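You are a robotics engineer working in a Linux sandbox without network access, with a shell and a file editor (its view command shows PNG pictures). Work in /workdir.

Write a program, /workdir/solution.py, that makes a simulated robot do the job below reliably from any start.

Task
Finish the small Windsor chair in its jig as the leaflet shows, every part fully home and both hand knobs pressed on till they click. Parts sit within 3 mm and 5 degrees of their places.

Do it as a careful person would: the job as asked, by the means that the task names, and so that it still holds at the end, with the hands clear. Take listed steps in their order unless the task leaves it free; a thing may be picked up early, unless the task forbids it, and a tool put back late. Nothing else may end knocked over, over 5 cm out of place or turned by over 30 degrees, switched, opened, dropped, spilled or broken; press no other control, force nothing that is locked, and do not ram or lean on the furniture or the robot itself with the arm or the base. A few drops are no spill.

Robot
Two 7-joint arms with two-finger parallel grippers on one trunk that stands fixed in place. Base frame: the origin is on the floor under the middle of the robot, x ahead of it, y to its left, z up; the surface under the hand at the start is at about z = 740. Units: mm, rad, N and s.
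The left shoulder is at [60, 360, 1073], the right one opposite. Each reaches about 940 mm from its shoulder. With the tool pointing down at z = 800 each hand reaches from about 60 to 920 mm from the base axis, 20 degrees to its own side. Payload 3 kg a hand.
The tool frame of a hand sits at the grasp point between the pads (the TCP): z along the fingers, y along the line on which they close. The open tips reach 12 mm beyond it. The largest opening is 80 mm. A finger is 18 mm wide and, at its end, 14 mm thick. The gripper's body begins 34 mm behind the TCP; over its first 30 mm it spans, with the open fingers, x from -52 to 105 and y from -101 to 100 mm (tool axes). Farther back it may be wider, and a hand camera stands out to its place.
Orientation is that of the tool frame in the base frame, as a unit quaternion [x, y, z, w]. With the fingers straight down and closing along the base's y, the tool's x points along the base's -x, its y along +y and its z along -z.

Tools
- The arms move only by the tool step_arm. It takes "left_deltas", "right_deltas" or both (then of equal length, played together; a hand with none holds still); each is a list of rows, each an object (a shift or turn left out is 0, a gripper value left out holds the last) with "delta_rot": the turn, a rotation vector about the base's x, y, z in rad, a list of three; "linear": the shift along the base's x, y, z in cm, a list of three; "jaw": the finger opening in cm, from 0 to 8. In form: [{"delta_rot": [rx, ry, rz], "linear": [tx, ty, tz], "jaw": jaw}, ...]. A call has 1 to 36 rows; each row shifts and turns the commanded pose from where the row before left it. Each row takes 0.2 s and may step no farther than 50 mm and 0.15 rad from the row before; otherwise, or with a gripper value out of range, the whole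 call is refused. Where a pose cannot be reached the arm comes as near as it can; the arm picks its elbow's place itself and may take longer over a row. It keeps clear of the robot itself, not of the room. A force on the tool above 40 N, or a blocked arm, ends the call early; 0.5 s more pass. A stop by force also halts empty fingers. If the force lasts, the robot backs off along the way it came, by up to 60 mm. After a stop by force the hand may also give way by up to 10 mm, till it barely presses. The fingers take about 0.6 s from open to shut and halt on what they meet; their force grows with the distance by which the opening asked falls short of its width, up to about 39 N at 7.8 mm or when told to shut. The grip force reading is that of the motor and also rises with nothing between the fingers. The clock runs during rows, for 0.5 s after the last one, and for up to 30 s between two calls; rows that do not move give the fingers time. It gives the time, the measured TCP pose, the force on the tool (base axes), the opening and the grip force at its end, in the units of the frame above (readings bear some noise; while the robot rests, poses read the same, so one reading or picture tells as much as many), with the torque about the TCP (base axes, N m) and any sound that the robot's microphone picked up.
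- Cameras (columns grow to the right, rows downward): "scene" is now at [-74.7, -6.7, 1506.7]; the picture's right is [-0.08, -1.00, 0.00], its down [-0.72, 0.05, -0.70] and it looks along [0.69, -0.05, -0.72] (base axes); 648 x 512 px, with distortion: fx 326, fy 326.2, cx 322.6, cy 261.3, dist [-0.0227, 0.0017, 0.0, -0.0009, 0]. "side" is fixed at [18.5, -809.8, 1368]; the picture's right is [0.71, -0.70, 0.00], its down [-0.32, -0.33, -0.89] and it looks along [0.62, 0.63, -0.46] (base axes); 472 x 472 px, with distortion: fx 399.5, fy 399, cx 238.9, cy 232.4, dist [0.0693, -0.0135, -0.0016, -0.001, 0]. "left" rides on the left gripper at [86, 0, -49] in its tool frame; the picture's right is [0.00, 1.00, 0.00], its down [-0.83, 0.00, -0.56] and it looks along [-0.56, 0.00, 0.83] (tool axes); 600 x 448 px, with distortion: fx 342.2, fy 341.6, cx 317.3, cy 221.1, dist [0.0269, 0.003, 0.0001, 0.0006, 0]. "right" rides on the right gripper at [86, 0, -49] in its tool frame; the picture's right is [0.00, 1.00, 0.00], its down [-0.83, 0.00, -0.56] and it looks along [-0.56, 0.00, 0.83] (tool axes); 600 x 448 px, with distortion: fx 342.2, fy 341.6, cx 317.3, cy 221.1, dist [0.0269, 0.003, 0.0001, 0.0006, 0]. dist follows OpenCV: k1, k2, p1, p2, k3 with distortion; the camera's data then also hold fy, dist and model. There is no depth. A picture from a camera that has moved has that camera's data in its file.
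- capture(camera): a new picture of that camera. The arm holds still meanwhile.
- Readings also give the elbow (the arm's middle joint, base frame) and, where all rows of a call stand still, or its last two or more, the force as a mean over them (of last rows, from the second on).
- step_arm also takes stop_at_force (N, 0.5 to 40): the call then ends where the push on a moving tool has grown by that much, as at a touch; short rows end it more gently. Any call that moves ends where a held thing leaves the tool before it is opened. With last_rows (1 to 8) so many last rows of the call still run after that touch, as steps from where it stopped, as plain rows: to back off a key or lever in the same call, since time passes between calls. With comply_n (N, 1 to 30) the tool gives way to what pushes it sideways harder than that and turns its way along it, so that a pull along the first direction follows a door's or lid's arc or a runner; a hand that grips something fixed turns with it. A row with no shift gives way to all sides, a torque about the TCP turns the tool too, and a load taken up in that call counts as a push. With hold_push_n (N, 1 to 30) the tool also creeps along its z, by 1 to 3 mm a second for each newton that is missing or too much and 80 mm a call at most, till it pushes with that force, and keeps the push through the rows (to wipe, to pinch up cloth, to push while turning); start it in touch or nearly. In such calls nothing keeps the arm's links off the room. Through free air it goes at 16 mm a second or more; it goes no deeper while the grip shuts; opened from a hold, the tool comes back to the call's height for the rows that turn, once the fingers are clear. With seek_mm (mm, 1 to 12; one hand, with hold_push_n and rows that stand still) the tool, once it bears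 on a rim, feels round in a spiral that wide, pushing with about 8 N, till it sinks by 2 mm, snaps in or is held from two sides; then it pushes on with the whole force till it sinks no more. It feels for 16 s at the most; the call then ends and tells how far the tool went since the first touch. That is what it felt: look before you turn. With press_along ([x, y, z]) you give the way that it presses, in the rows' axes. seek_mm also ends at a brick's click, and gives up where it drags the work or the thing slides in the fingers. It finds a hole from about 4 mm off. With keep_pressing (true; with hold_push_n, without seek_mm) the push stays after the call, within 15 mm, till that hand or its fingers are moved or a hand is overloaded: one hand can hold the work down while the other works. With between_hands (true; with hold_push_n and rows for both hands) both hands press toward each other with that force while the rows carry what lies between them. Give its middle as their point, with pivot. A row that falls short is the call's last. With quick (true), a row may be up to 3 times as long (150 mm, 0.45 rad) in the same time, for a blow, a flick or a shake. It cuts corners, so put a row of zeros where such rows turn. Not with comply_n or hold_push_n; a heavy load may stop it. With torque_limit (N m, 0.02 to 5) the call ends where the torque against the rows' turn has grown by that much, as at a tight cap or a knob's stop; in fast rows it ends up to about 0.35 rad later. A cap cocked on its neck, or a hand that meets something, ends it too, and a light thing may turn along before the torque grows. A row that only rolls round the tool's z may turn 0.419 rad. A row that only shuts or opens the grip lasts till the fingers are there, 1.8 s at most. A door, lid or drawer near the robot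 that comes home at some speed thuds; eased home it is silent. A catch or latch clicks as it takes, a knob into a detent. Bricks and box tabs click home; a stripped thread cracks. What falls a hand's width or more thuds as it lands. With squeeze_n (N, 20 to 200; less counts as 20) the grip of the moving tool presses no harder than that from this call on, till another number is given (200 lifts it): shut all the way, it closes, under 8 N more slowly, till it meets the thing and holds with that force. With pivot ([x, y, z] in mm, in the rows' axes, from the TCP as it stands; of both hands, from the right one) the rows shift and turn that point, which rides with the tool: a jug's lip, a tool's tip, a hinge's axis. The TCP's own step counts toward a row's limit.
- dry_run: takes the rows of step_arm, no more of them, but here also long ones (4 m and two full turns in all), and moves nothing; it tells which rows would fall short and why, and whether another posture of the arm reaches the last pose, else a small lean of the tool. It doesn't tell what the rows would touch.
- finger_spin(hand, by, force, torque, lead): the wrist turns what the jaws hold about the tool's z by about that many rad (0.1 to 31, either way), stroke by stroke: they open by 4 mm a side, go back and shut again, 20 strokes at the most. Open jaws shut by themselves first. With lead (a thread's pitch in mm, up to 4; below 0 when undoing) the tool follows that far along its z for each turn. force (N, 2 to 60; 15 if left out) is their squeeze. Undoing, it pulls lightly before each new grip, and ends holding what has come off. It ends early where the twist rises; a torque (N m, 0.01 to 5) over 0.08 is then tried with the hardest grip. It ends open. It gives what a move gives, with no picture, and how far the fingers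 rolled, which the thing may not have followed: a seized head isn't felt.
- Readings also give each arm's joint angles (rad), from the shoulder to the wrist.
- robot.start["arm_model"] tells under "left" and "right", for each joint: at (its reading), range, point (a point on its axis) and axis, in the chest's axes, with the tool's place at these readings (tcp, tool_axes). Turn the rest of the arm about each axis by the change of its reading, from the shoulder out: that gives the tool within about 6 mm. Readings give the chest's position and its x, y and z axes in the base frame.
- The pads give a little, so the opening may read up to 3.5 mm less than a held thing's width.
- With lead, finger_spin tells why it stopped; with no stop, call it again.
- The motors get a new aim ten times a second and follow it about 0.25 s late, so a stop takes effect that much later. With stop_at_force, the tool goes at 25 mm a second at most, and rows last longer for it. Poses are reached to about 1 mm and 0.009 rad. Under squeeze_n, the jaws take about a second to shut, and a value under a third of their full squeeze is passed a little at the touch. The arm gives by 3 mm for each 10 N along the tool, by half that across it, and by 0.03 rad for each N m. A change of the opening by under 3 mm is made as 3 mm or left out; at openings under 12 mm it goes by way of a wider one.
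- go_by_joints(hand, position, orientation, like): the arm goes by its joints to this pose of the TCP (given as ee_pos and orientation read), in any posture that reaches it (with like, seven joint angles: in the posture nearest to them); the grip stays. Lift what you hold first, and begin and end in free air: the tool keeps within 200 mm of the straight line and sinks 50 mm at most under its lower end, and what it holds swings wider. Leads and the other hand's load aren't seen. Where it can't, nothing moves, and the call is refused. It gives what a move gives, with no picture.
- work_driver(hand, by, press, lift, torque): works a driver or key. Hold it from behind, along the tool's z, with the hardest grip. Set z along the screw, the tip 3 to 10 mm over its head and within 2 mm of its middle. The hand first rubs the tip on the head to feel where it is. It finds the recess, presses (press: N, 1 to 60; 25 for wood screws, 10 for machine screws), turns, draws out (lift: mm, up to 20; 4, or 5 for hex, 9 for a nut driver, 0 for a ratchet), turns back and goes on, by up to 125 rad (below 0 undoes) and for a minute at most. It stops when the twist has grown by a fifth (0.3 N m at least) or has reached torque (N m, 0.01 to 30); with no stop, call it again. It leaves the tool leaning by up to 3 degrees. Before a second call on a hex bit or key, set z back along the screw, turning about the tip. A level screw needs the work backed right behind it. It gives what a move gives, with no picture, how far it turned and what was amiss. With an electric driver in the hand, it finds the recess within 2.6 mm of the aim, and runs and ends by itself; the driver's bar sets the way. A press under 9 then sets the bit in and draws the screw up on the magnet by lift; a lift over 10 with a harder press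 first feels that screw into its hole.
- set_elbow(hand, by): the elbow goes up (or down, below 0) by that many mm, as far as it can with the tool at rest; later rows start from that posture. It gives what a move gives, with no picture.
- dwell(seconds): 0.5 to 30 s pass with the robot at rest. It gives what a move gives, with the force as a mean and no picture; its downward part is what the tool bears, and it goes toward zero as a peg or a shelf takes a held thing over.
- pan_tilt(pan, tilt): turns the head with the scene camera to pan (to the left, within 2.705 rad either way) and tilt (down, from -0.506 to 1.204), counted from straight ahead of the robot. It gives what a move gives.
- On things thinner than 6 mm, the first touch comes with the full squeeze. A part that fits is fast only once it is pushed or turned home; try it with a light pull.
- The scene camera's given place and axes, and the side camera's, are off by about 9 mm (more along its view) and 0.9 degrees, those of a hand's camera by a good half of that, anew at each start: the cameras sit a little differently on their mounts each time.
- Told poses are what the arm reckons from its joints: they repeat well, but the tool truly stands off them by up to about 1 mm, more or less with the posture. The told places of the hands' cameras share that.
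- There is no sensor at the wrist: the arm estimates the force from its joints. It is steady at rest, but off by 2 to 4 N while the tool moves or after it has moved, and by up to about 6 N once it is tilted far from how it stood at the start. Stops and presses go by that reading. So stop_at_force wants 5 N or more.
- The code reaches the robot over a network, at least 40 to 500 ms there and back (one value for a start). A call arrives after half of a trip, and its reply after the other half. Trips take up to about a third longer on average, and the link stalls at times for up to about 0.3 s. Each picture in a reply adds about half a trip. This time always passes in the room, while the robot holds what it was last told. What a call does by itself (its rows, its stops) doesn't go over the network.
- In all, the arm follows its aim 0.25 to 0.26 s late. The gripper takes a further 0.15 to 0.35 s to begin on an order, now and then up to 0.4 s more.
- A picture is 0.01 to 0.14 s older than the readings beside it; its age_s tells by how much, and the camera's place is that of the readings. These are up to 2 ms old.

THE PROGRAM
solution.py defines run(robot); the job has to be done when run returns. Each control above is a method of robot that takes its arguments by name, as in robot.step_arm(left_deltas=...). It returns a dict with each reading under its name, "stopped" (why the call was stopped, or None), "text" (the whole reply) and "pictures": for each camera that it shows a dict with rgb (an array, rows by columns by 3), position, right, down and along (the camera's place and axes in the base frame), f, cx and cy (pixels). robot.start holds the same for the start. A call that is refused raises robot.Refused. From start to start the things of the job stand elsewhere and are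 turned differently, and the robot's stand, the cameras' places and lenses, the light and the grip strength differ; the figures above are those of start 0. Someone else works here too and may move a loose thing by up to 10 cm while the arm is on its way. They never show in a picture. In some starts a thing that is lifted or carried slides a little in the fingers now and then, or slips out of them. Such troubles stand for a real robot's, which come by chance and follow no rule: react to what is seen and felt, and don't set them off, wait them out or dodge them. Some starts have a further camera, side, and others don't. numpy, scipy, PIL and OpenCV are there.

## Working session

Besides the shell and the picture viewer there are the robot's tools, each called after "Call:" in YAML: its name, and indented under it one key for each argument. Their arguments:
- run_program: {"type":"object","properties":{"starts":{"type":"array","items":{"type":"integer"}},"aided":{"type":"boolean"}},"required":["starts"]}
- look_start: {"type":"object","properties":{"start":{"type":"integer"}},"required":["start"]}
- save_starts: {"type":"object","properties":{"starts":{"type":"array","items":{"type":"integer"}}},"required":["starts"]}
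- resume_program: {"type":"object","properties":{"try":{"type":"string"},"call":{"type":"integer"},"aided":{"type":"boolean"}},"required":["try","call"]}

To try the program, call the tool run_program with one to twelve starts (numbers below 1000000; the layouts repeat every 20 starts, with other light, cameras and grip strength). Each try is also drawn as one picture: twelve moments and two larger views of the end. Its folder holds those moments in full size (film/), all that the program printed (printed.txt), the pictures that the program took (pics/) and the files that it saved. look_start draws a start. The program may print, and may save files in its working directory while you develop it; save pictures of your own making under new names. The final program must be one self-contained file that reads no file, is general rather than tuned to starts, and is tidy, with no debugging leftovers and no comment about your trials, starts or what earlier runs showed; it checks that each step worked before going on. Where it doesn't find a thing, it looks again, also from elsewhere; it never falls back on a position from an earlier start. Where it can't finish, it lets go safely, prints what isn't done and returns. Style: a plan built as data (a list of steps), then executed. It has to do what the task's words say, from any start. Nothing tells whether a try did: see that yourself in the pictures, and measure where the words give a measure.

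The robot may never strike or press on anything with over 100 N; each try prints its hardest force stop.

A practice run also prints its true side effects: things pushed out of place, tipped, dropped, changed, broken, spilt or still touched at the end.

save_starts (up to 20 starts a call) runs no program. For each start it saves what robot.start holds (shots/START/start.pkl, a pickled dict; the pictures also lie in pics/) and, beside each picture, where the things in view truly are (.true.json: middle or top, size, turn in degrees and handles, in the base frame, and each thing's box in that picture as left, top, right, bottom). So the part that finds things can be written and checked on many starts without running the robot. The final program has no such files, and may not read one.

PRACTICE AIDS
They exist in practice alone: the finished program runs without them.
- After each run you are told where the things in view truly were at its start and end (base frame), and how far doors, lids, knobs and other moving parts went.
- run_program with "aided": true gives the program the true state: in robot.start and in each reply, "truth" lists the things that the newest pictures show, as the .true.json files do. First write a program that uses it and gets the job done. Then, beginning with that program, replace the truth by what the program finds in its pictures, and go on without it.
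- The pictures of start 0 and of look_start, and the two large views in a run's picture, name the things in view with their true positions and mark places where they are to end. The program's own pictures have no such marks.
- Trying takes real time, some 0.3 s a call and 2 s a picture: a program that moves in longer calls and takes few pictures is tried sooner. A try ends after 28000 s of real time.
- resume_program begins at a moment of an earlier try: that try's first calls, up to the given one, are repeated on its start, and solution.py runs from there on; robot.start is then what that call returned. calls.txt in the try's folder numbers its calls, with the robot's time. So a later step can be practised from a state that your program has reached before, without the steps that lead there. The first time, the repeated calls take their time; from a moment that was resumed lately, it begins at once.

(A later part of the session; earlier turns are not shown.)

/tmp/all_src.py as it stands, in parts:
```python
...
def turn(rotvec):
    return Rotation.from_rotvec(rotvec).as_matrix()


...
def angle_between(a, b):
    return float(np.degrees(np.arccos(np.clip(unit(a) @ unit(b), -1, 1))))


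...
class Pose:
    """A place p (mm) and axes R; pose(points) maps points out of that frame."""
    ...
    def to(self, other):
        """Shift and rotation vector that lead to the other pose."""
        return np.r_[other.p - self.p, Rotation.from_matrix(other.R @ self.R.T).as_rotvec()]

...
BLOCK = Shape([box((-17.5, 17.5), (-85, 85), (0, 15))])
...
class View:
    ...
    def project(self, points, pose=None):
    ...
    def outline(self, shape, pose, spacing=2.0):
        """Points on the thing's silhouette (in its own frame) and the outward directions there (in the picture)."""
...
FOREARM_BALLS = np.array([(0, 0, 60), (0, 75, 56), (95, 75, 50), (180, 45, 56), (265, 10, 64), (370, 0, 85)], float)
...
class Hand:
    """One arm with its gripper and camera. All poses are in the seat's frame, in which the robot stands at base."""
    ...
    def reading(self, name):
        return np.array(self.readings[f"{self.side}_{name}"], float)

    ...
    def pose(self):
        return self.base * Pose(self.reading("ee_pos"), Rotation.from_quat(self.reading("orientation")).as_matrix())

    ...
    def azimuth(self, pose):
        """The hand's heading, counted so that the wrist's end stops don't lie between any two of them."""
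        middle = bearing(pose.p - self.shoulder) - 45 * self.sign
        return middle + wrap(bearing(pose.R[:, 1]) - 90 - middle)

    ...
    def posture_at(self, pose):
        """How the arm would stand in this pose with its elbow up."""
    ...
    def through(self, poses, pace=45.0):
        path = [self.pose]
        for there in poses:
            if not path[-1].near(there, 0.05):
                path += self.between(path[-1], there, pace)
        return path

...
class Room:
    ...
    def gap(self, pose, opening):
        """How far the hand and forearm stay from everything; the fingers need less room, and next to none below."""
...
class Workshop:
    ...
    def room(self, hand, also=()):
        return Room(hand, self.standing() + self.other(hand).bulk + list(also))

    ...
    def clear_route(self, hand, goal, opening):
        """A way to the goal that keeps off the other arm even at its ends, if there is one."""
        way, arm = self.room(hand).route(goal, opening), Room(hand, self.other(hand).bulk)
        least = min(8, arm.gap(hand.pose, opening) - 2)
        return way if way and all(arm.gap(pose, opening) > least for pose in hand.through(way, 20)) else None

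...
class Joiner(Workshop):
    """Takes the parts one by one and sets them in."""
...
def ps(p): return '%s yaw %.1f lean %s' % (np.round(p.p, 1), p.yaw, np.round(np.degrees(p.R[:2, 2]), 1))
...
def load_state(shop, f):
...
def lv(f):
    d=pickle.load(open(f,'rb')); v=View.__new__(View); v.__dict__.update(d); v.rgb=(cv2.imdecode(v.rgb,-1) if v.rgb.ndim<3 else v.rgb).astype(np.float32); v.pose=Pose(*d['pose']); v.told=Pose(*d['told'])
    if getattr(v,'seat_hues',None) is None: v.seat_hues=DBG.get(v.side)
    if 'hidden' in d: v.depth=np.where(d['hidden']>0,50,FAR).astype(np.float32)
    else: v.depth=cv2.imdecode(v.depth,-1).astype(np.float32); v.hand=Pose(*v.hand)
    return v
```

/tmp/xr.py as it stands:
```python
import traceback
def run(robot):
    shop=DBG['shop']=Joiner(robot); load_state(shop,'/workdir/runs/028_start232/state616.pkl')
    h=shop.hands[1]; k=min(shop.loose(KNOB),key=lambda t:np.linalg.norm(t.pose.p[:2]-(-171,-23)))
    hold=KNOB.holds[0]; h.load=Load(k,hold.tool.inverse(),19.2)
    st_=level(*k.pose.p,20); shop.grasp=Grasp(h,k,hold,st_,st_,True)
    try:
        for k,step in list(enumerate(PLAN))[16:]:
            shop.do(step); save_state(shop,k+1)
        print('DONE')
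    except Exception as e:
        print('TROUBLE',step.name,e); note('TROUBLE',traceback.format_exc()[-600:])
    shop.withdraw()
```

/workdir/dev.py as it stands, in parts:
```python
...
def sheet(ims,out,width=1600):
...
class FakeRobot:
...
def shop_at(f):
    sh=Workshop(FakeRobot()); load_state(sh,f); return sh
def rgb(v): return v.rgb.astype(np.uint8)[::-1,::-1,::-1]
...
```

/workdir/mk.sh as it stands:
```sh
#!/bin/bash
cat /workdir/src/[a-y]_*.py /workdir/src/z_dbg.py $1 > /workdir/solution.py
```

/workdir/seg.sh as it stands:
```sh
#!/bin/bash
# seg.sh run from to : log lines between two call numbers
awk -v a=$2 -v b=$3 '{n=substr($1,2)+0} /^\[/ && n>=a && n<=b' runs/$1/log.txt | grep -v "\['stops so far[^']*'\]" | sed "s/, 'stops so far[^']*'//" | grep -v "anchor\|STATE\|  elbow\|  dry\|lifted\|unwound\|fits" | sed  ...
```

```bash
cd /workdir; ls runs/034_start290/ | grep -v "pkl$"; ls runs/034_start290/film; cat > t.py <<'E'
from dev import *
sh=Joiner(FakeRobot()); sh.want_earlier=False; load_state(sh,'runs/034_start290/state709.pkl')
h=sh.hands[1]; Hand.reaches=lambda s,*p: True
print(h.pose.p,h.azimuth(h.pose),angle_between(h.pose.R[:,2],-Z),h.reading('joint angles'),h.shoulder)
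goal=h.base*h.rest; way=sh.clear_route(h,goal,h.opening); room=sh.room(h)
print([w.p for w in way])
P=h.posture; print('real',P.wrist,P.elbow,P.flat,'model',h.posture_at(h.pose).wrist,h.posture_at(h.pose).elbow,h.posture_at(h.pose).flat)
for p in h.through(way):
    Q=h.posture_at(p); print(p.p,round(h.azimuth(p)),round(angle_between(p.R[:,2],-Z)),'gap',round(room.gap(p,h.opening)),'wrist',Q.wrist,'balls',np.round(room.tree.query(Q.centres)[0]-FOREARM_BALLS[:,2]))
E
python t.py
```

```text
calls.txt
film
film.png
log.txt
pics
printed.txt
solution.py
00_0s.png
01_154s.png
02_623s.png
03_1242s.png
04_2328s.png
05_3174s.png
06_3901s.png
07_5315s.png
08_7239s.png
09_8894s.png
10_10377s.png
11_11677s.png
[53.2  81.51 98.52] -39.88938601693003 49.416366147966066 [ 1.63  0.48 -0.93  2.04 -0.68  0.82  1.95] [-451.27 -259.91  197.96]
[array([ 53.2 ,  81.51, 128.52]), array([  -9.2 , -153.67,  208.35]), array([ -61.19, -349.66,  274.87]), array([ -61.19, -349.66,  274.87])]
real [-103.01  107.04  258.09] [-396.65  -64.98  454.19] [-0.7  0.1 -0.7] model [-90.13 106.44 270.07] [-326.6  -133.46  472.11] [-0.77 -0.07 -0.63]
[53.2  81.51 98.52] -40 49 gap 36 wrist [-90.13 106.44 270.07] balls [151. 177. 252. 260. 275. 310.]
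[ 53.2   81.51 128.52] -40 49 gap 50 wrist [-93.62 106.22 297.13] balls [150. 197. 244. 259. 281. 324.]
[ 42.8   42.31 141.83] -36 45 gap 28 wrist [-101.03   49.59  314.61] balls [181. 208. 281. 299. 325. 370.]
[ 32.4    3.11 155.13] -33 40 gap 40 wrist [-109.71   -5.2   329.29] balls [202. 227. 310. 337. 368. 413.]
[ 22.   -36.08 168.44] -29 36 gap 47 wrist [-120.4   -56.56  341.34] balls [213. 239. 329. 371. 408. 452.]
[ 11.6  -75.28 181.74] -25 31 gap 100 wrist [-133.15 -102.33  351.77] balls [233. 253. 349. 400. 442. 486.]
[   1.2  -114.48  195.05] -22 27 gap 100 wrist [-146.2  -140.98  362.87] balls [258. 269. 368. 421. 469. 513.]
[  -9.2  -153.67  208.35] -18 22 gap 100 wrist [-156.36 -173.8   377.26] balls [284. 284. 385. 438. 491. 534.]
[ -19.6  -192.87  221.66] -14 18 gap 100 wrist [-161.65 -204.21  395.68] balls [311. 300. 399. 451. 507. 548.]
[ -29.99 -232.07  234.96] -11 13 gap 100 wrist [-162.27 -234.74  416.86] balls [338. 317. 412. 464. 517. 554.]
[ -40.39 -271.26  248.26] -7 9 gap 100 wrist [-159.33 -266.1   439.1 ] balls [365. 336. 424. 476. 524. 553.]
[ -50.79 -310.46  261.57] -4 4 gap 100 wrist [-153.92 -298.01  461.07] balls [388. 357. 436. 489. 529. 549.]
[ -61.19 -349.66  274.87] 0 0 gap 100 wrist [-146.9  -329.92  481.89] balls [394. 379. 446. 503. 534. 543.]
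```

```bash
cd /workdir; ls runs/034_start290/p7[0-3]?.pkl; cat > t.py <<'E'
from dev import *
ims=[]
for t in ('p708','p709','p718','p730'):
    v=lv(f'runs/034_start290/{t}.pkl'); ims.append(rgb(v))
sheet(ims,'v/a.png',1200)
E
python t.py
```

```text
runs/034_start290/p708.pkl
runs/034_start290/p709.pkl
runs/034_start290/p718.pkl
runs/034_start290/p719.pkl
runs/034_start290/p729.pkl
runs/034_start290/p730.pkl
runs/034_start290/p736.pkl
runs/034_start290/p737.pkl
```

View /workdir/v/a.png

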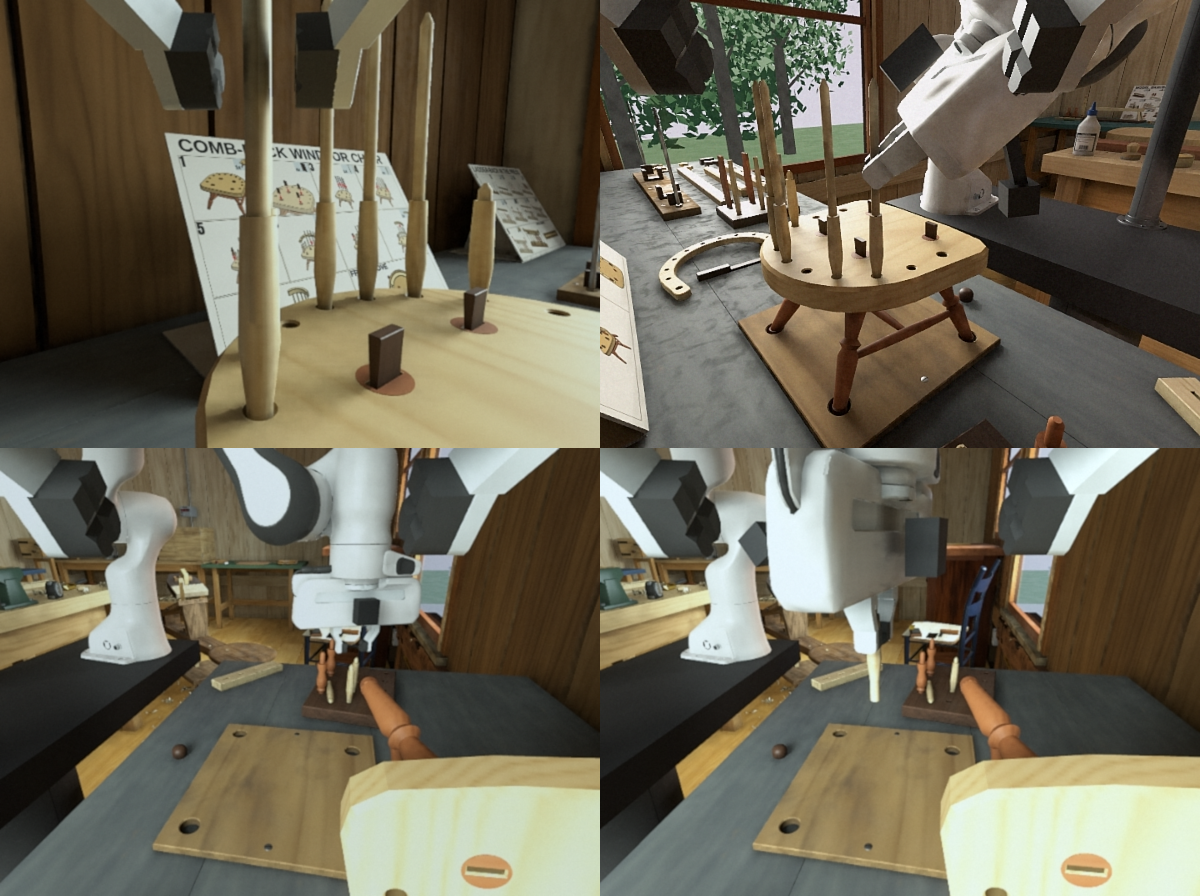

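```bash
cd /workdir; grep "DROPPED\|RETRY\|TROUBLE\|thud\|passed its limit\|RELAY\|in the way\|no way" runs/034_start288/log.txt | sed 's/ cpu[0-9]*//; s/  */ /g' | cut -c1-170 | head -40
```

```text
[113 126s] ! right step_arm [-104.64 132.39 59.4 ] F [-0.3 0.8 0.3] open 0.00 ['heard: thud']
[113 126s] DROPPED wedge [-104.64 132.39 59.4 ]
[114 127s] RETRY wedge 1 of 4 the wedge slipped out of the fingers
[158 197s] == wedge 1 of 4 right cost 11.26 tilt 99 [-12.17 0. 15.19] az -5 120 RELAY [-176.1 109.5 -134.1] yaw 120.0 lean [-28.6 49.5]
[402 558s] ! left step_arm [ 34.29 380.36 188.4 ] F [-0. 0.2 -0.3] open 0.00 ['heard: thud']
[402 558s] DROPPED long spindle [ 34.29 380.36 188.4 ]
[403 559s] RETRY long spindle 3 of 5 the long spindle slipped out of the fingers
[444 622s] == long spindle 3 of 5 left cost 7.65 tilt 66 [-9.74 0. 89.83] az -8 -60 RELAY [ 97.4 348.3 -128.2] yaw 120.0 lean [ 28.6 -49.6]
[718 1080s] DROPPED arm post [-47.37 274.63 75. ]
[719 1080s] RETRY arm post 2 of 2 the arm post slipped out of the fingers
[756 1153s] == arm post 2 of 2 right cost 17.52 tilt 79 [-4.37 0. 9.94] az 40 90 RELAY [-185.1 -127.7 -125.3] yaw 90.0 lean [ -0. -57.3]
[770 1175s] ! right step_arm [-127.4 344.26 -119.8 ] F [1.5 0.1 0.2] open 8.60 ['heard: thud']
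[847 1324s] ! right step_arm [ 78.59 -249.52 192.17] F [-0.3 2.6 -0.8] open 0.00 ['heard: thud']
[847 1324s] DROPPED arm rail [ 78.59 -249.52 192.17]
[848 1325s] RETRY arm rail the arm rail slipped out of the fingers
[877 1378s] == arm rail right cost 5.00 tilt 15 [38.78 85. 14.5 ] az 10 165 RELAY [ 87.8 -300. -135. ] yaw 0.0 lean [0. 0.]
[957 1497s] DROPPED hand knob [-175.5 -16.18 9.32]
[958 1498s] RETRY hand knob 1 of 2 the hand knob slipped out of the fingers
[1058 1644s] == crest rail right cost 9.38 tilt 30 [87.19 51.73 18. ] az 39 -24 RELAY [-186.7 -369.3 -135. ] yaw 30.0 lean [0. 0.]
[1075 1669s] DROPPED crest rail [-156.08 -343.76 -28.47]
[1076 1670s] RETRY crest rail the crest rail slipped out of the fingers
[1166 1801s] in the way []
[1166 1801s] TROUBLE ~~~~~~~^^^^^^
```

View /workdir/runs/034_start288/film.png

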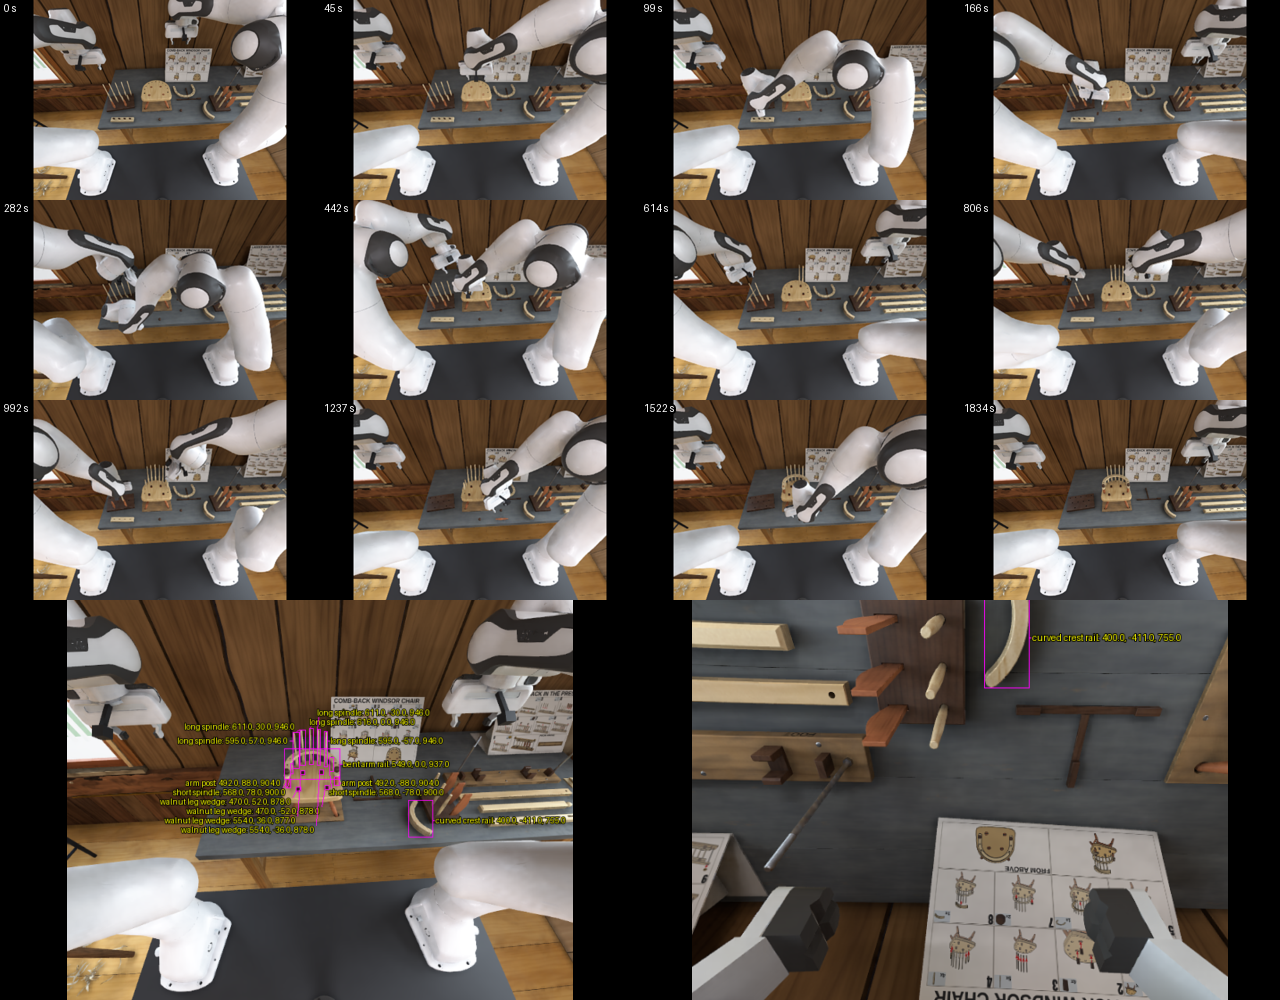

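```bash
cd /workdir; ./seg.sh 034_start288 719 790 200 | grep -v "FALLEN"; ls runs/034_start288/p7[4-7]?.pkl; cat > t.py <<'E'
from dev import *
d='runs/034_start288/'
sh=shop_at(d+'state719.pkl')
B=[t for t in sh.things if t.shape is BLOCK][0]; print(ps(B.pose))
ims=[]
for t in ('p756','p765','p766'):
    try: v=lv(d+t+'.pkl')
    except Exception as e: continue
    im=v.rgb.astype(np.uint8)[:,:,::-1].copy()
    for q in v.project(B.pose(v.outline(BLOCK,B.pose)[0])): cv2.circle(im,tuple(np.round(q).astype(int).tolist()),0,(0,255,0),-1)
    ims.append(im[::-1,::-1])
sheet(ims,'v/a.png',1200)
E
python t.py
```

```text
[719 1080s] RETRY arm post 2 of 2 the arm post slipped out of the fingers
[727 1089s] in slot? 0.04 [ 36.7 392.3 -129. ] yaw 4.0 lean [0. 0.] [55. 90. 6.] ['p724', 'p727']
[736 1102s] TRUTH [([-130.3, 306.2, -125.9], 179.0, 91), ([-20.1, -87.8, 29.1], -100.0, 0)]
[754 1135s] inspect arm post 0.93 [-126.2 353.4 -125.3] yaw 85.2 lean [ -4.8 -57.1] [ 0. -0.05 0. ] ['p748', 'p751', 'p754']
[756 1153s] == arm post 2 of 2 right cost 17.52 tilt 79 [-4.37 0. 9.94] az 40 90 RELAY [-185.1 -127.7 -125.3] yaw 90.0 lean [ -0. -57.3]
[763 1165s] before grip 0.78 [0.16 1.03 0.07] p763
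[770 1175s] ! right step_arm [-127.4 344.26 -119.8 ] F [1.5 0.1 0.2] open 8.60 ['heard: thud']
[770 1175s] gripped right [-127.4 344.26 -119.8 ] F [1.5 0.1 0.2] open 8.60
[777 1190s] put down -1.17 [-1.7 -0.2 5. ]
[790 1206s] inspect arm post 0.87 [-184.3 -135.8 -125.3] yaw 89.3 lean [ -0.7 -57.3] [ 0.73 -8.16 -0. ] ['p784', 'p787', 'p790']
runs/034_start288/p742.pkl
runs/034_start288/p745.pkl
runs/034_start288/p748.pkl
runs/034_start288/p751.pkl
runs/034_start288/p754.pkl
runs/034_start288/p762.pkl
runs/034_start288/p763.pkl
[-163.9  264.  -135. ] yaw 176.7 lean [ 0. -0.]Traceback (most recent call last):
  File "/workdir/t.py", line 12, in <module>
    sheet(ims,'v/a.png',1200)
    ~~~~~^^^^^^^^^^^^^^^^^^^^
  File "/workdir/dev.py", line 27, in sheet
    h=max(i.shape[0] for i in r); x=np.hstack([np.pad(i,((0,h-i.shape[0]),(0,0),(0,0))) for i in r]); R.append(x)
ValueError: max() iterable argument is empty
```

View /workdir/v/a.png

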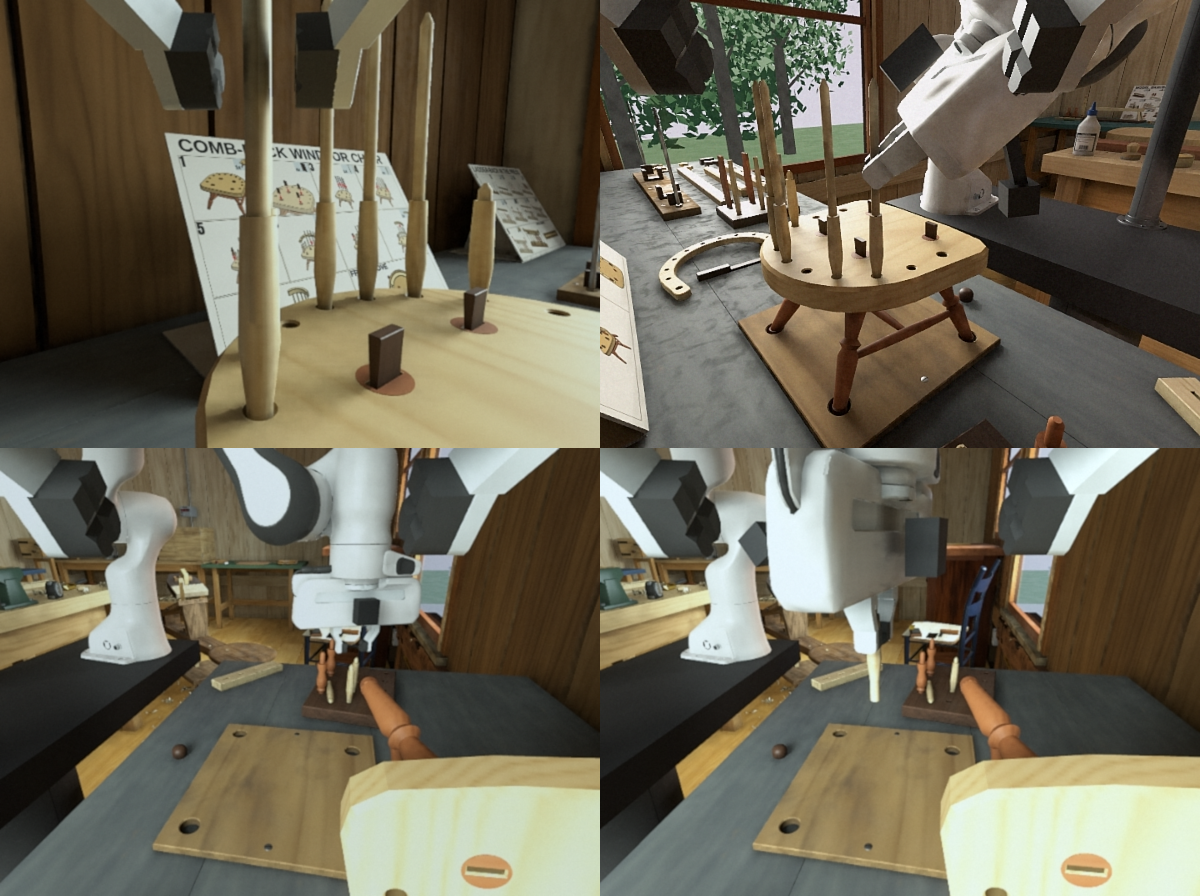

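```bash
cd /workdir; ev(){ grep "DROPPED\|RETRY\|TROUBLE\|thud\|passed its limit\|RELAY\|in the way\|no way\|inspect.*p.*p.*p.*p" runs/034_start$1/log.txt | sed 's/ cpu[0-9]*//; s/  */ /g' | cut -c1-150 | awk '{k=$0; sub(/^[^]]*\]/,"",k); if(k==p){c++}else{if(c)print "   x" c; c=0; print}; p=k}' | head -$2; }; ev 289 22; echo; ev 291 34; echo; ev 292 24
```

```text
[219 294s] ! left step_arm [ 83.31 -18.04 188.76] F [-0.5 -0.8 -1.7] open 0.00 ['heard: thud, thud']
[219 294s] DROPPED long spindle [ 83.31 -18.04 188.76]
[220 295s] RETRY long spindle 1 of 5 the long spindle slipped out of the fingers
[277 398s] inspect long spindle 0.53 [ 207.8 -151.1 -128.2] yaw -61.3 lean [-27.5 50.3] [ 0.18 -0.18 0. ] ['p271', 'p274', 'p277']
[386 640s] in the way []
[386 640s] TROUBLE ~~~~~~~^^^^^^
[405 704s] RETRY short spindle 1 of 4 the left hand didn't arrive
[417 710s] no way to park left
[423 718s] unwind refused the robot refused go_by_joints: it found no way there; nothing moved
[424 719s] RETRY short spindle 1 of 4 the left hand didn't arrive
[434 719s] no way to park left
[434 719s] unwind refused the robot refused go_by_joints: it found no way there; nothing moved
[435 724s] RETRY short spindle 1 of 4 the left hand didn't arrive
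[445 724s] no way to park left
[445 724s] unwind refused the robot refused go_by_joints: it found no way there; nothing moved
[446 727s] RETRY short spindle 1 of 4 the left hand didn't arrive
[456 727s] no way to park left
[456 727s] unwind refused the robot refused go_by_joints: it found no way there; nothing moved
[457 731s] RETRY short spindle 1 of 4 the left hand didn't arrive
[467 731s] no way to park left
[467 731s] unwind refused the robot refused go_by_joints: it found no way there; nothing moved
[468 735s] RETRY short spindle 1 of 4 the left hand didn't arrive

[149 212s] ! left step_arm [ 8.84 90.24 59.21] F [-0.5 0.1 -0.4] open 0.00 ['heard: thud']
[149 212s] DROPPED wedge [ 8.84 90.24 59.21]
[150 213s] RETRY wedge 2 of 4 the wedge slipped out of the fingers
[242 405s] in the way []
[242 405s] TROUBLE 1)
[292 525s] ! left step_arm [ 63.19 66.46 188.8 ] F [ 0.3 -0.9 0.7] open 0.00 ['heard: thud']
[292 525s] DROPPED long spindle [ 63.19 66.46 188.8 ]
[293 526s] RETRY long spindle 2 of 5 the long spindle slipped out of the fingers
[328 588s] inspect long spindle 0.99 [ 62.9 115.3 -113.7] yaw -167.0 lean [ 55.7 -11.9] [-0.07 0.03 -0.14] ['p322', 'p325', 'p328']
[407 792s] in the way [('short spindle', array([ 63.26, 197.82, -129. ]))]
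[407 792s] in the way []
[407 792s] TROUBLE ~~~~~~~^^^^^^
[426 862s] ! left step_arm [ 60.66 75.76 122.5 ] F [-0.3 -0.3 -1.2] open 0.00 ['heard: thud']
[426 862s] DROPPED short spindle [ 60.66 75.76 122.5 ]
[427 863s] RETRY short spindle 1 of 4 the short spindle slipped out of the fingers
[466 934s] inspect short spindle 0.95 [ 62.4 113.1 -114.2] yaw 178.3 lean [ 56.1 -10. ] [ 0.41 -0.15 -0.52] ['p459', 'p463', 'p466']
[549 1168s] == short spindle 4 of 4 left cost 23.71 tilt 66 [-8.81 0. 32.38] az -130 0 RELAY [ -69.3 175.2 -128.4] yaw -0.0 lean [-57.3 0. ]
[556 1208s] RETRY short spindle 4 of 4 the short spindle isn't where it was
[587 1267s] inspect short spindle 0.96 [ 62.8 112.9 -114.2] yaw -175.8 lean [ 56.1 -10.1] [ 0.32 -0.01 -0.26] ['p580', 'p584', 'p587']
[587 1267s] == short spindle 4 of 4 left cost 24.18 tilt 66 [-8.81 0. 32.38] az -130 0 RELAY [ -69.3 175.2 -128.4] yaw -0.0 lean [-57.3 0. ]
[621 1359s] inspect short spindle 0.90 [ -72.5 173.9 -128.4] yaw -2.5 lean [-57.2 2.5] [-3.27 -1.31 0. ] ['p615', 'p618', 'p621']
[677 1493s] DROPPED arm post [-20.24 -87.88 127.3 ]
[682 1497s] RETRY arm post 1 of 2 the arm post isn't in its place
[713 1555s] inspect arm post 0.83 [ -3.9 -17.2 9.7] yaw 127.7 lean [ 35.1 -45.3] [-0.11 -0.02 0. ] ['p707', 'p710', 'p713']
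[713 1555s] == arm post 1 of 2 right cost 20.63 tilt 103 [-4.37 0. 9.94] az -7 60 RELAY [ -83.6 -341. -125.3] yaw -120.0 lean [28.6 49.6]
[726 1606s] RETRY arm post 1 of 2 the arm post slipped out of the fingers
[757 1664s] inspect arm post 0.81 [17.3 -6.6 9.7] yaw 108.7 lean [ 18.4 -54.3] [ 0.18 -0.07 0. ] ['p751', 'p754', 'p757']
[785 1742s] in the way []
[785 1742s] TROUBLE ~~~~~~~^^^^^^
[811 1818s] ! right step_arm [ 27.05 -286.97 140.78] F [ 1.3 1.1 -0.9] open 0.00 ['heard: thud']
[811 1818s] DROPPED arm rail [ 27.05 -286.97 140.78]
[812 1819s] RETRY arm rail the arm rail slipped out of the fingers
[873 1943s] ! right step_arm [-57.95 51.9 140.99] F [1.6 2.6 0.3] open 79.90 ['stops so far: 1, the hardest at 56 N', 'stopped in row 8 (right hand): 
[873 1943s] barred right the right hand was stopped in row 8 (right hand): the force on the tool passed its limit at 56 N (the readings are from after

[113 129s] DROPPED wedge [-163.42 160.12 28.47]
[114 130s] RETRY wedge 1 of 4 the wedge slipped out of the fingers
[368 486s] DROPPED long spindle [ 46.63 332.28 159.34]
[369 487s] RETRY long spindle 4 of 5 the long spindle slipped out of the fingers
[468 667s] inspect long spindle 0.97 [ 47.8 331.8 -120.8] yaw -3.4 lean [-13.8 6.4] [ 0.29 -0.3 -0.24] ['p462', 'p465', 'p468']
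[507 726s] ! left step_arm [ 82.94 60.84 189.32] F [-1.3 -0.2 -1.7] open 0.00 ['heard: thud', 'stopped in row 12 (left hand): the held thing left the 
[511 728s] RETRY long spindle 5 of 5 the long spindle isn't in its place
[580 858s] inspect long spindle 0.87 [ 105. 107.8 -119.2] yaw 98.3 lean [ 8.3 -56.7] [ 0.59 -0.29 -0. ] ['p574', 'p577', 'p580']
[580 858s] in the way []
[580 858s] TROUBLE ~~~~~~~^^^^^^
[657 1013s] ! left step_arm [ 21.68 -87.38 92.59] F [-0.8 -1.5 -0.9] open 0.00 ['heard: thud']
[657 1013s] DROPPED short spindle [ 21.68 -87.38 92.59]
[662 1017s] RETRY short spindle 3 of 4 the short spindle isn't in its place
[697 1076s] inspect short spindle 0.75 [ 45.3 -150.7 -128.4] yaw 4.2 lean [-57.1 -4.2] [-0.35 0.25 -0. ] ['p689', 'p693', 'p697']
[697 1076s] == short spindle 3 of 4 right cost 19.31 tilt 76 [-8.34 0. 54.89] az 64 -90 RELAY [-109.8 -315.7 -128.4] yaw -90.0 lean [ 0. 57.3]
[733 1145s] inspect short spindle 0.89 [-109.8 -302.5 -128.4] yaw -91.4 lean [ 1.4 57.3] [-0.03 13.27 -0. ] ['p725', 'p728', 'p733']
[733 1145s] == short spindle 3 of 4 right cost 5.83 tilt 79 [-8.03 0. 54.89] az 74 -30 RELAY [-170.4 -204.8 -128.4] yaw 150.0 lean [ 49.6 -28.6]
[763 1218s] inspect short spindle 0.92 [-170.5 -204.7 -128.4] yaw 149.9 lean [ 49.6 -28.7] [-0.08 0.08 -0. ] ['p757', 'p760', 'p763']
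[840 1331s] ! left step_arm [-20.5 -87.66 128.01] F [-0.9 0.9 -1.4] open 0.00 ['heard: thud']
[840 1331s] DROPPED arm post [-20.5 -87.66 128.01]
[845 1335s] RETRY arm post 1 of 2 the arm post isn't in its place
[881 1402s] inspect arm post 0.92 [ 14.5 -87.1 -109.9] yaw 88.8 lean [ 4. -55.6] [-0.21 -0.24 0.45] ['p873', 'p877', 'p881']
[881 1402s] == arm post 1 of 2 right cost 17.53 tilt 76 [-5.35 0. 61.26] az 64 -90 RELAY [-109.9 -322.3 -125.3] yaw -90.0 lean [ 0. 57.3]
[918 1475s] inspect arm post 0.93 [-110.3 -327.4 -125.3] yaw -91.1 lean [ 1.1 57.3] [-0.41 -5.07 -0. ] ['p911', 'p914', 'p918']
```

```bash
cd /workdir; grep "^\[\(38[6-9]\|39[0-9]\|4[012][0-9]\|43[0-5]\) " runs/034_start289/log.txt | sed 's/ cpu[0-9]*//; s/  */ /g' | cut -c1-260 | head -40; n=$(grep -n "short spindle 2 of 4" runs/034_start289/log.txt | head -1 | cut -d: -f1); sed -n "$((n-8)),$((n+6))p" runs/034_start289/log.txt | sed 's/ cpu[0-9]*//; s/  */ /g' | cut -c1-200
```

```text
[386 640s] anchor 0.74 [0.96 0.23 0.57] p385
[386 640s] anchor 0.91 [0.07 0.11 0.33] p386
[386 640s] set 0.92 [ 98.5 29.8 -19. ] yaw -40.0 lean [ 0.1 -0. ] off [-0.18 -0.31 -0.96] [0.89, 0.92, 0.96]
[386 640s] STATE 8
[386 640s] in the way []
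[386 640s] TROUBLE ~~~~~~~^^^^^^
[386 640s] STATE 99
[391 673s] elbow right -60.53 [-0.2 -0.5 -0.02 2.37 -0.01 1.28 -0.21] [-0.77 -0.04 0.39]
[391 673s] == short spindle 1 of 4 left cost 2.32 tilt 40 [ 0. 0. 62.] az -83 40 
[394 682s] elbow left -53.99 [ 0.2 0.35 -0.29 2.23 1.1 0.93 -2.4 ] [ 2.69 -1.83 2.71]
[398 686s] before grip 0.89 [-0.03 -0.16 -0.02] p398
[402 696s] gripped left [ 23.92 373.26 -66.81] F [-1.1 -1. -1.7] T [-0.03 -0.23 0.17] open 10.50
[403 697s] lifted left [ 23.42 373.05 -27.41] F [-0.7 -2.6 -2. ] T [-0.02 -0.23 -0.04] open 10.50
[405 704s] ! left step_arm [ 4.66 86.23 122.17] F [-1.7 1. -2.1] open 10.50 ['left hand out of reach, approached as far as the arm can: row 22 (row 22: joint 5, 6 at its end (1 is at the shoulder); short by 26.0 mm and 0.087 rad)']
[405 704s] barred left the left hand didn't arrive [ 55.86 -78.49 88.19]
[405 704s] RETRY short spindle 1 of 4 the left hand didn't arrive
[405 704s] STATE retry
[406 704s] dry left (row 2: joint 5, 6 at its end (1 is at the shoulder); short by 20.0 mm of 11 gap 100 100 strain 0.02 [-16.67 161.51 150.02] [ 1.37 0.59 -0.74 1.67 2.86 -0.57 -2.01]
[407 704s] dry left (row 1: joint 5, 6 at its end (1 is at the shoulder); short by 21.0 mm of 11 gap 100 100 strain 0.00 [ 4.66 86.23 152.17] [ 1.37 0.59 -0.74 1.67 2.86 -0.57 -2.01]
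[408 704s] dry left (row 5: joint 5, 6 at its end (1 is at the shoulder); short by 43.0 mm of 11 gap 100 100 strain 0.56 [-85.32 277.38 174.38] [ 1.37 0.59 -0.74 1.67 2.86 -0.57 -2.01]
[409 704s] dry left (row 3: joint 5, 6 at its end (1 is at the shoulder); short by 20.0 mm of 12 gap 100 100 strain 0.00 [-57.04 183.02 157.97] [ 1.37 0.59 -0.74 1.67 2.86 -0.57 -2.01]
[410 704s] dry left (row 1: joint 5, 6 at its end (1 is at the shoulder); short by 21.0 mm of 13 gap 100 100 strain 0.00 [ 4.66 86.23 152.17] [ 1.37 0.59 -0.74 1.67 2.86 -0.57 -2.01]
[413 710s] dry left (row 2: joint 5, 6 at its end (1 is at the shoulder); short by 20.0 mm of 11 gap 100 100 strain 0.02 [-16.67 161.35 150.1 ] [ 1.37 0.59 -0.74 1.67 2.85 -0.57 -2.01]
[414 710s] dry left (row 1: joint 5, 6 at its end (1 is at the shoulder); short by 21.0 mm of 11 gap 100 100 strain 0.00 [ 4.66 86.03 152.27] [ 1.37 0.59 -0.74 1.67 2.85 -0.57 -2.01]
[415 710s] dry left (row 5: joint 5, 6 at its end (1 is at the shoulder); short by 43.0 mm of 11 gap 100 100 strain 0.56 [-85.32 277.25 174.44] [ 1.37 0.59 -0.74 1.67 2.85 -0.57 -2.01]
[416 710s] dry left (row 3: joint 5, 6 at its end (1 is at the shoulder); short by 20.0 mm of 12 gap 100 100 strain 0.00 [-57.04 182.87 158.05] [ 1.37 0.59 -0.74 1.67 2.85 -0.57 -2.01]
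[417 710s] dry left (row 1: joint 5, 6 at its end (1 is at the shoulder); short by 21.0 mm of 13 gap 100 100 strain 0.00 [ 4.66 86.03 152.27] [ 1.37 0.59 -0.74 1.67 2.85 -0.57 -2.01]
[417 710s] no way to park left
[418 712s] climb [ 4.26 85.63 146.97] [ 1.47 0.47 -0.82 1.8 2.77 -0.43 -1.97]
[419 713s] climb [ 4.46 86.33 171.97] [ 1.56 0.38 -0.9 1.88 2.7 -0.34 -1.94]
[420 714s] climb [ 4.56 86.13 196.37] [ 1.6 0.29 -0.9 1.94 2.48 -0.3 -1.75]
[421 715s] climb [ 4.86 86.82 221.87] [ 1.66 0.2 -0.95 1.97 2.42 -0.27 -1.75]
[422 716s] climb [ 4.46 86.32 247.17] [ 1.52 0.14 -0.81 1.92 2.44 -0.34 -1.83]
[423 718s] climb [ 4.66 86.62 271.57] [ 1.52 0.05 -0.79 1.94 2.41 -0.31 -1.85]
[423 718s] unwind refused the robot refused go_by_joints: it found no way there; nothing moved
[424 719s] ! left step_arm [-27.68 195.91 271.48] F [-1.2 -0.9 -1.7] open 10.50 ['left hand out of reach, approached as far as the arm can: row 3 (row 3: joint 5, 6 at its end (1 is at the shoulder); short by 15.0 mm and 0.035 rad)']
[424 719s] RETRY short spindle 1 of 4 the left hand didn't arrive
[424 719s] STATE retry
[425 719s] dry left (row 1: joint 5, 6 at its end (1 is at the shoulder); short by 34.0 mm of 8 gap 100 100 strain 0.00 [-38.3 233.95 271.96] [ 1.4 -0.12 -0.87 1.95 2.87 -0.57 -2.52]
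[426 719s] dry left (row 1: joint 5, 6 at its end (1 is at the shoulder); short by 33.0 mm of 9 gap 100 100 strain 0.07 [-48.1 234.6 271.8] [ 1.4 -0.12 -0.87 1.95 2.87 -0.57 -2.52]
[566 768s] dry left (row 1: joint 5, 6 at its end (1 is at the shoulder); short by 26.0 mm of 11 gap 100 100 strain 0.00 [-41.41 242.5 288.69] [ 1.26 -0.21 -0.78 2.05 2.82 -0.58 -2.53]
[566 768s] no way to park left
[566 768s] unwind refused the robot refused go_by_joints: it found no way there; nothing moved
[567 772s] ! left step_arm [-42.91 246.9 257.69] F [-2.4 0.4 -1.9] open 10.50 ['left hand out of reach, approached as far as the arm can: row 1 (row 1: joint 5, 6 at its end (1 is at the shoulder); sh
[572 806s] ! left step_arm [-44.02 247.53 -45.31] F [-1.8 0.9 0.7] open 10.50 ["stopped in row 12 (left hand): FORCE"]
[577 816s] elbow left -186.19 [ 2.31 0.58 -2.64 2.36 0.28 1.32 -0.48] [ 7.66 -20.57 0.14]
[578 817s] elbow left -100.96 [ 2.43 0.55 -2.74 2.36 0.21 1.3 -0.42] [ 5.01 -15.17 0.54]
[579 823s] unwound left [-0.26 -0.5 0.03 2.37 0.02 1.28 -0.24]
[579 823s] == short spindle 2 of 4 left cost 1.13 tilt 10 [ 0. 0. 62.] az -103 -10 
[585 833s] before grip 0.00 [0. 0. 0.] p585
[585 833s] RETRY short spindle 2 of 4 the short spindle isn't where it was
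[585 833s] STATE retry
[593 847s] seek [(0.7, [26, 306, -135], 2), (0.5, [43, 306, -135], 1), (0.46, [26, 292, -135], 2)]
[599 857s] inspect short spindle 0.98 [ 27.9 238.5 -129. ] yaw -1.2 lean [0. 0.] [0.26 0.23 0. ] ['p596', 'p599']
[599 857s] inspect short spindle 0.97 [ 26.8 283.3 -129. ] yaw 9.7 lean [0. 0.] [0.52 0.05 0. ] ['p596', 'p599']
```

```bash
cd /workdir; cat > t.py <<'E'
from dev import *
sh=Joiner(FakeRobot()); sh.want_earlier=False; load_state(sh,'runs/034_start289/state424.pkl')
h=sh.hands[0]; m=h.model; print(m.keys(), m['at'], m['range'], m['tcp'], m['tool_axes'])
def fk(q):
    link=h.base*Pose(h.readings['chest position'])
    for point,axis,angle in zip(m['point'],m['axis'],q-m['at']):
        R=turn(angle*np.array(axis)); link=link*Pose(point-R@point,R)
    return link*Pose(m['tcp'],np.array(m['tool_axes']).T)
q=h.reading('joint angles'); print(fk(q).to(h.pose))
rest=np.array([-0.26,-0.5,0.03,2.37,0.02,1.28,-0.24])
for q in ([1.52,0.05,-0.79,1.94,2.41,-0.31,-1.85],q):
  q=np.array(q)
  for s in np.linspace(0,1,9):
    p=fk(q+s*(rest-q)); print(p.p,np.round(p.R[:,2],2))
  print()
E
python t.py; grep -c "unwind refused" runs/0[23]*/log.txt | grep -v ":0"; grep -c "didn't arrive" runs/0[23]*/log.txt | grep -v ":0"
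```

```text
dict_keys(['at', 'range', 'point', 'axis', 'slides', 'tcp', 'tool_axes']) [0.18274, -0.22462, 0.10943, 2.22809, 0.02758, 1.13621, 0.27855] [[-2.86234, 2.86234], [-1.72788, 1.72788], [-2.86234, 2.86234], [0.10472, 3.03687], [-2.86234, 2.86234], [-0.57596, 3.12414], [-3.64774, 2.07694]] [520.3, 217.8, 32.9] [[-1.0, -0.0008, -0.0006], [-0.0008, 1.0, -0.0009], [0.0006, -0.0009, -1.0]]
[ 0.27  0.26  0.28 -0.    0.    0.  ]
[  2.47  86.24 272.11] [ 0.74 -0.36 -0.58]
[ 60.75 133.76 307.78] [ 0.78 -0.44 -0.45]
[ 92.19 176.44 341.98] [ 0.77 -0.53 -0.37]
[ 98.86 214.7  366.28] [ 0.71 -0.61 -0.36]
[ 85.01 251.87 373.77] [ 0.62 -0.65 -0.44]
[ 55.46 293.91 361.65] [ 0.51 -0.63 -0.59]
[ 13.18 347.56 333.38] [ 0.38 -0.5  -0.77]
[-42.35 416.72 299.07] [ 0.22 -0.28 -0.93]
[-114.14  498.23  273.28] [-0.01 -0.01 -1.  ]

[-27.95 195.65 271.2 ] [ 0.6  -0.27 -0.76]
[ 43.27 264.79 305.15] [ 0.79 -0.23 -0.56]
[ 86.76 313.87 353.47] [ 0.89 -0.28 -0.37]
[101.65 339.73 397.35] [ 0.88 -0.4  -0.26]
[ 91.92 348.47 418.98] [ 0.8  -0.52 -0.28]
[ 63.52 354.49 408.3 ] [ 0.68 -0.59 -0.44]
[ 20.42 375.4  368.1 ] [ 0.51 -0.53 -0.68]
[-37.84 423.64 314.81] [ 0.28 -0.32 -0.9 ]
[-114.14  498.23  273.28] [-0.01 -0.01 -1.  ]

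runs/028_start232/log.txt:15
runs/028_start255/log.txt:1
runs/030_start264/log.txt:1
runs/033_start279/log.txt:1
runs/034_start289/log.txt:14
runs/024_start200/log.txt:4
runs/024_start206/log.txt:8
runs/026_start222/log.txt:2
runs/026_start225/log.txt:16
runs/026_start227/log.txt:18
runs/026_start229/log.txt:2
runs/028_start232/log.txt:14
runs/030_start262/log.txt:2
runs/033_start284/log.txt:1
runs/034_start289/log.txt:15
runs/034_start291/log.txt:1
```

```bash
cd /workdir; cat xr.py; cat res.sh; grep "^\[\(24[0-2]\|1[5-9][0-9]\) " runs/034_start291/log.txt | sed 's/ cpu[0-9]*//; s/  */ /g' | grep -v "dry\|fits\|anchor\|elbow" | cut -c1-200 | head -20;  ./seg.sh 034_start291 812 875 200 | grep -v TRUTH | head -20
```

```text
import traceback
def run(robot):
    shop=DBG['shop']=Joiner(robot); load_state(shop,'/workdir/runs/022_start130/state688.pkl')
    t=shop.loose(CREST)[0]; t.lost=t.fallen=True; t.measured=False; t.pose=Pose(t.pose.p-(70,0,0))
    try:
        shop.do(PLAN[-1]); shop.withdraw(); print('DONE')
    except Exception as e:
        print('TROUBLE',e); note('TROUBLE',traceback.format_exc()[-900:]); save_state(shop,99)
#!/bin/bash
# res.sh <run dir> <steps done> : builds a solution that resumes from that state; prints the call number
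n=$(grep "STATE $2\$" runs/$1/log.txt | tail -1 | sed 's/\[\([0-9]*\) .*/\1/')
f=$(printf "/workdir/runs/$1/state%03d.pkl" $n)
cat > /tmp/xr.py <<F
import traceback
def run(robot):
    shop=DBG['shop']=Joiner(robot); load_state(shop,'$f')
    try:
        for k,step in list(enumerate(PLAN))[$2:${3:-99}]:
            shop.do(step); save_state(shop,k+1)
    except Exception as e:
        print('TROUBLE',step.name,e); note('TROUBLE',traceback.format_exc()[-600:])
F
./mk.sh /tmp/xr.py; echo call $n
[150 213s] RETRY wedge 2 of 4 the wedge slipped out of the fingers
[150 213s] STATE retry
[158 223s] in slot? 0.11 [-111.4 290.8 -130. ] yaw 2.4 lean [ 0. -0.] [ 0. -20. 5.] ['p155', 'p158']
[167 234s] TRUTH [([-114.3, 371.3, -115.9], -88.0, 0), ([-113.3, 331.3, -115.9], -88.0, 0), ([-19.1, 111.3, -124.0], 11.0, 87)]
[167 234s] FALLEN? 0.80 [ -19.84 111.6 -123.58] [ -22.7 125.8 -123.9] yaw -83.2 lean [ 11.3 -56.2] ['p161', 'p164', 'p167']
[177 252s] FALLEN close 0.77 [ -19.37 111.54 -124.28] [ -22.3 125.7 -125.1] yaw -78.3 lean [ 11.6 -56. ] ['p170', 'p174', 'p177']
[187 268s] inspect wedge 0.76 [ -22.3 125.7 -125.1] yaw -78.6 lean [ 11.3 -56.1] [-0.02 -0.01 0. ] ['p181', 'p184', 'p187']
[187 268s] == wedge 2 of 4 left cost 1.02 tilt 0 [ 0. 0. 29.] az 2 0 
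[193 298s] before grip 0.85 [ 0.67 0.73 -0.03] p193
[197 306s] gripped left [-113.75 331.09 -100.63] F [-0. 1.3 1. ] T [-0.18 0.12 0.25] open 13.30
[198 308s] lifted left [-113.94 331.18 -61.13] F [1.2 0.3 0.5] T [-0.18 0.19 -0.01] open 13.30
[242 405s] set 0.89 [-41.8 -52. -11.8] yaw -0.0 lean [0. 0.] off [ 0.2 -0.01 0.15] [0.92, 0.81]
[242 405s] STATE 3
[242 405s] in the way []
[242 405s] TROUBLE 1)
[242 405s] STATE 99
[812 1819s] RETRY arm rail the arm rail slipped out of the fingers
[825 1836s] FALLEN? 0.85 [ 36.84 -221.84 -127.51] [ 73.8 -223.8 -133.4] yaw 177.3 lean [-0. 1.9] ['p819', 'p822', 'p825']
[834 1858s] FALLEN close 0.82 [ 37.06 -221.17 -126.76] [ 74. -223.1 -132.8] yaw 177.3 lean [0.1 1.8] ['p828', 'p831', 'p834']
[843 1881s] inspect arm rail 0.77 [ 74.2 -223.3 -132.7] yaw 177.3 lean [0.1 1.8] [ 0.16 -0.14 0.09] ['p837', 'p840', 'p843']
[843 1881s] == arm rail right cost 2.96 tilt 0 [38.78 85. 14.5 ] az -18 165 
[849 1888s] before grip 0.94 [ 0.78 0.02 -0.3 ] p849
[853 1896s] gripped right [ 31.37 -306.06 -115.12] F [2.5 0.2 0.3] open 21.10
[859 1910s] in hand 0.93 [ 1.6 -0.9 186.8] yaw 0.1 lean [0.5 0. ] moved [-0.04 0.09 0.56 0.19 0.25 -0.02] [0.94, 0.96, 0.89]
[865 1922s] ! right step_arm [ 38.91 85.95 125.79] F [1. 0.6 1.4] open 21.10 ["stopped in row 17 (right hand): FORCE"]
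[865 1922s] lowered 55.46 [1. 0.6 1.4]
[866 1928s] pushed 15 {} 54.58 [ 0.4 1.5 14.3] 21.10
[867 1935s] pushed 28 {} 53.99 [-0.6 -0.5 27.2] 21.10
[871 1939s] set 0.77 [-0.7 -0. 56. ] yaw 0.3 lean [-0.3 -0.1] off [-0.66 -0.01 0.04] [0.84, 0.69]
[873 1943s] ! right step_arm [-57.95 51.9 140.99] F [1.6 2.6 0.3] open 79.90 ['stops so far: 1, the hardest at 56 N', 'stopped in row 8 (right hand): the force on the tool passed its limit at 56 N (th
[873 1943s] barred right the right hand was stopped in row 8 (right hand): the force on the tool passed its limit at 56 N (the readings are from after the stop); the commanded pose is now the measured
[873 1943s] RETRY hand knob 1 of 2 the right hand was stopped in row 8 (right hand): the force on the tool passed its limit at 56 N (the readings are from after the stop); the commanded pose is now th
```

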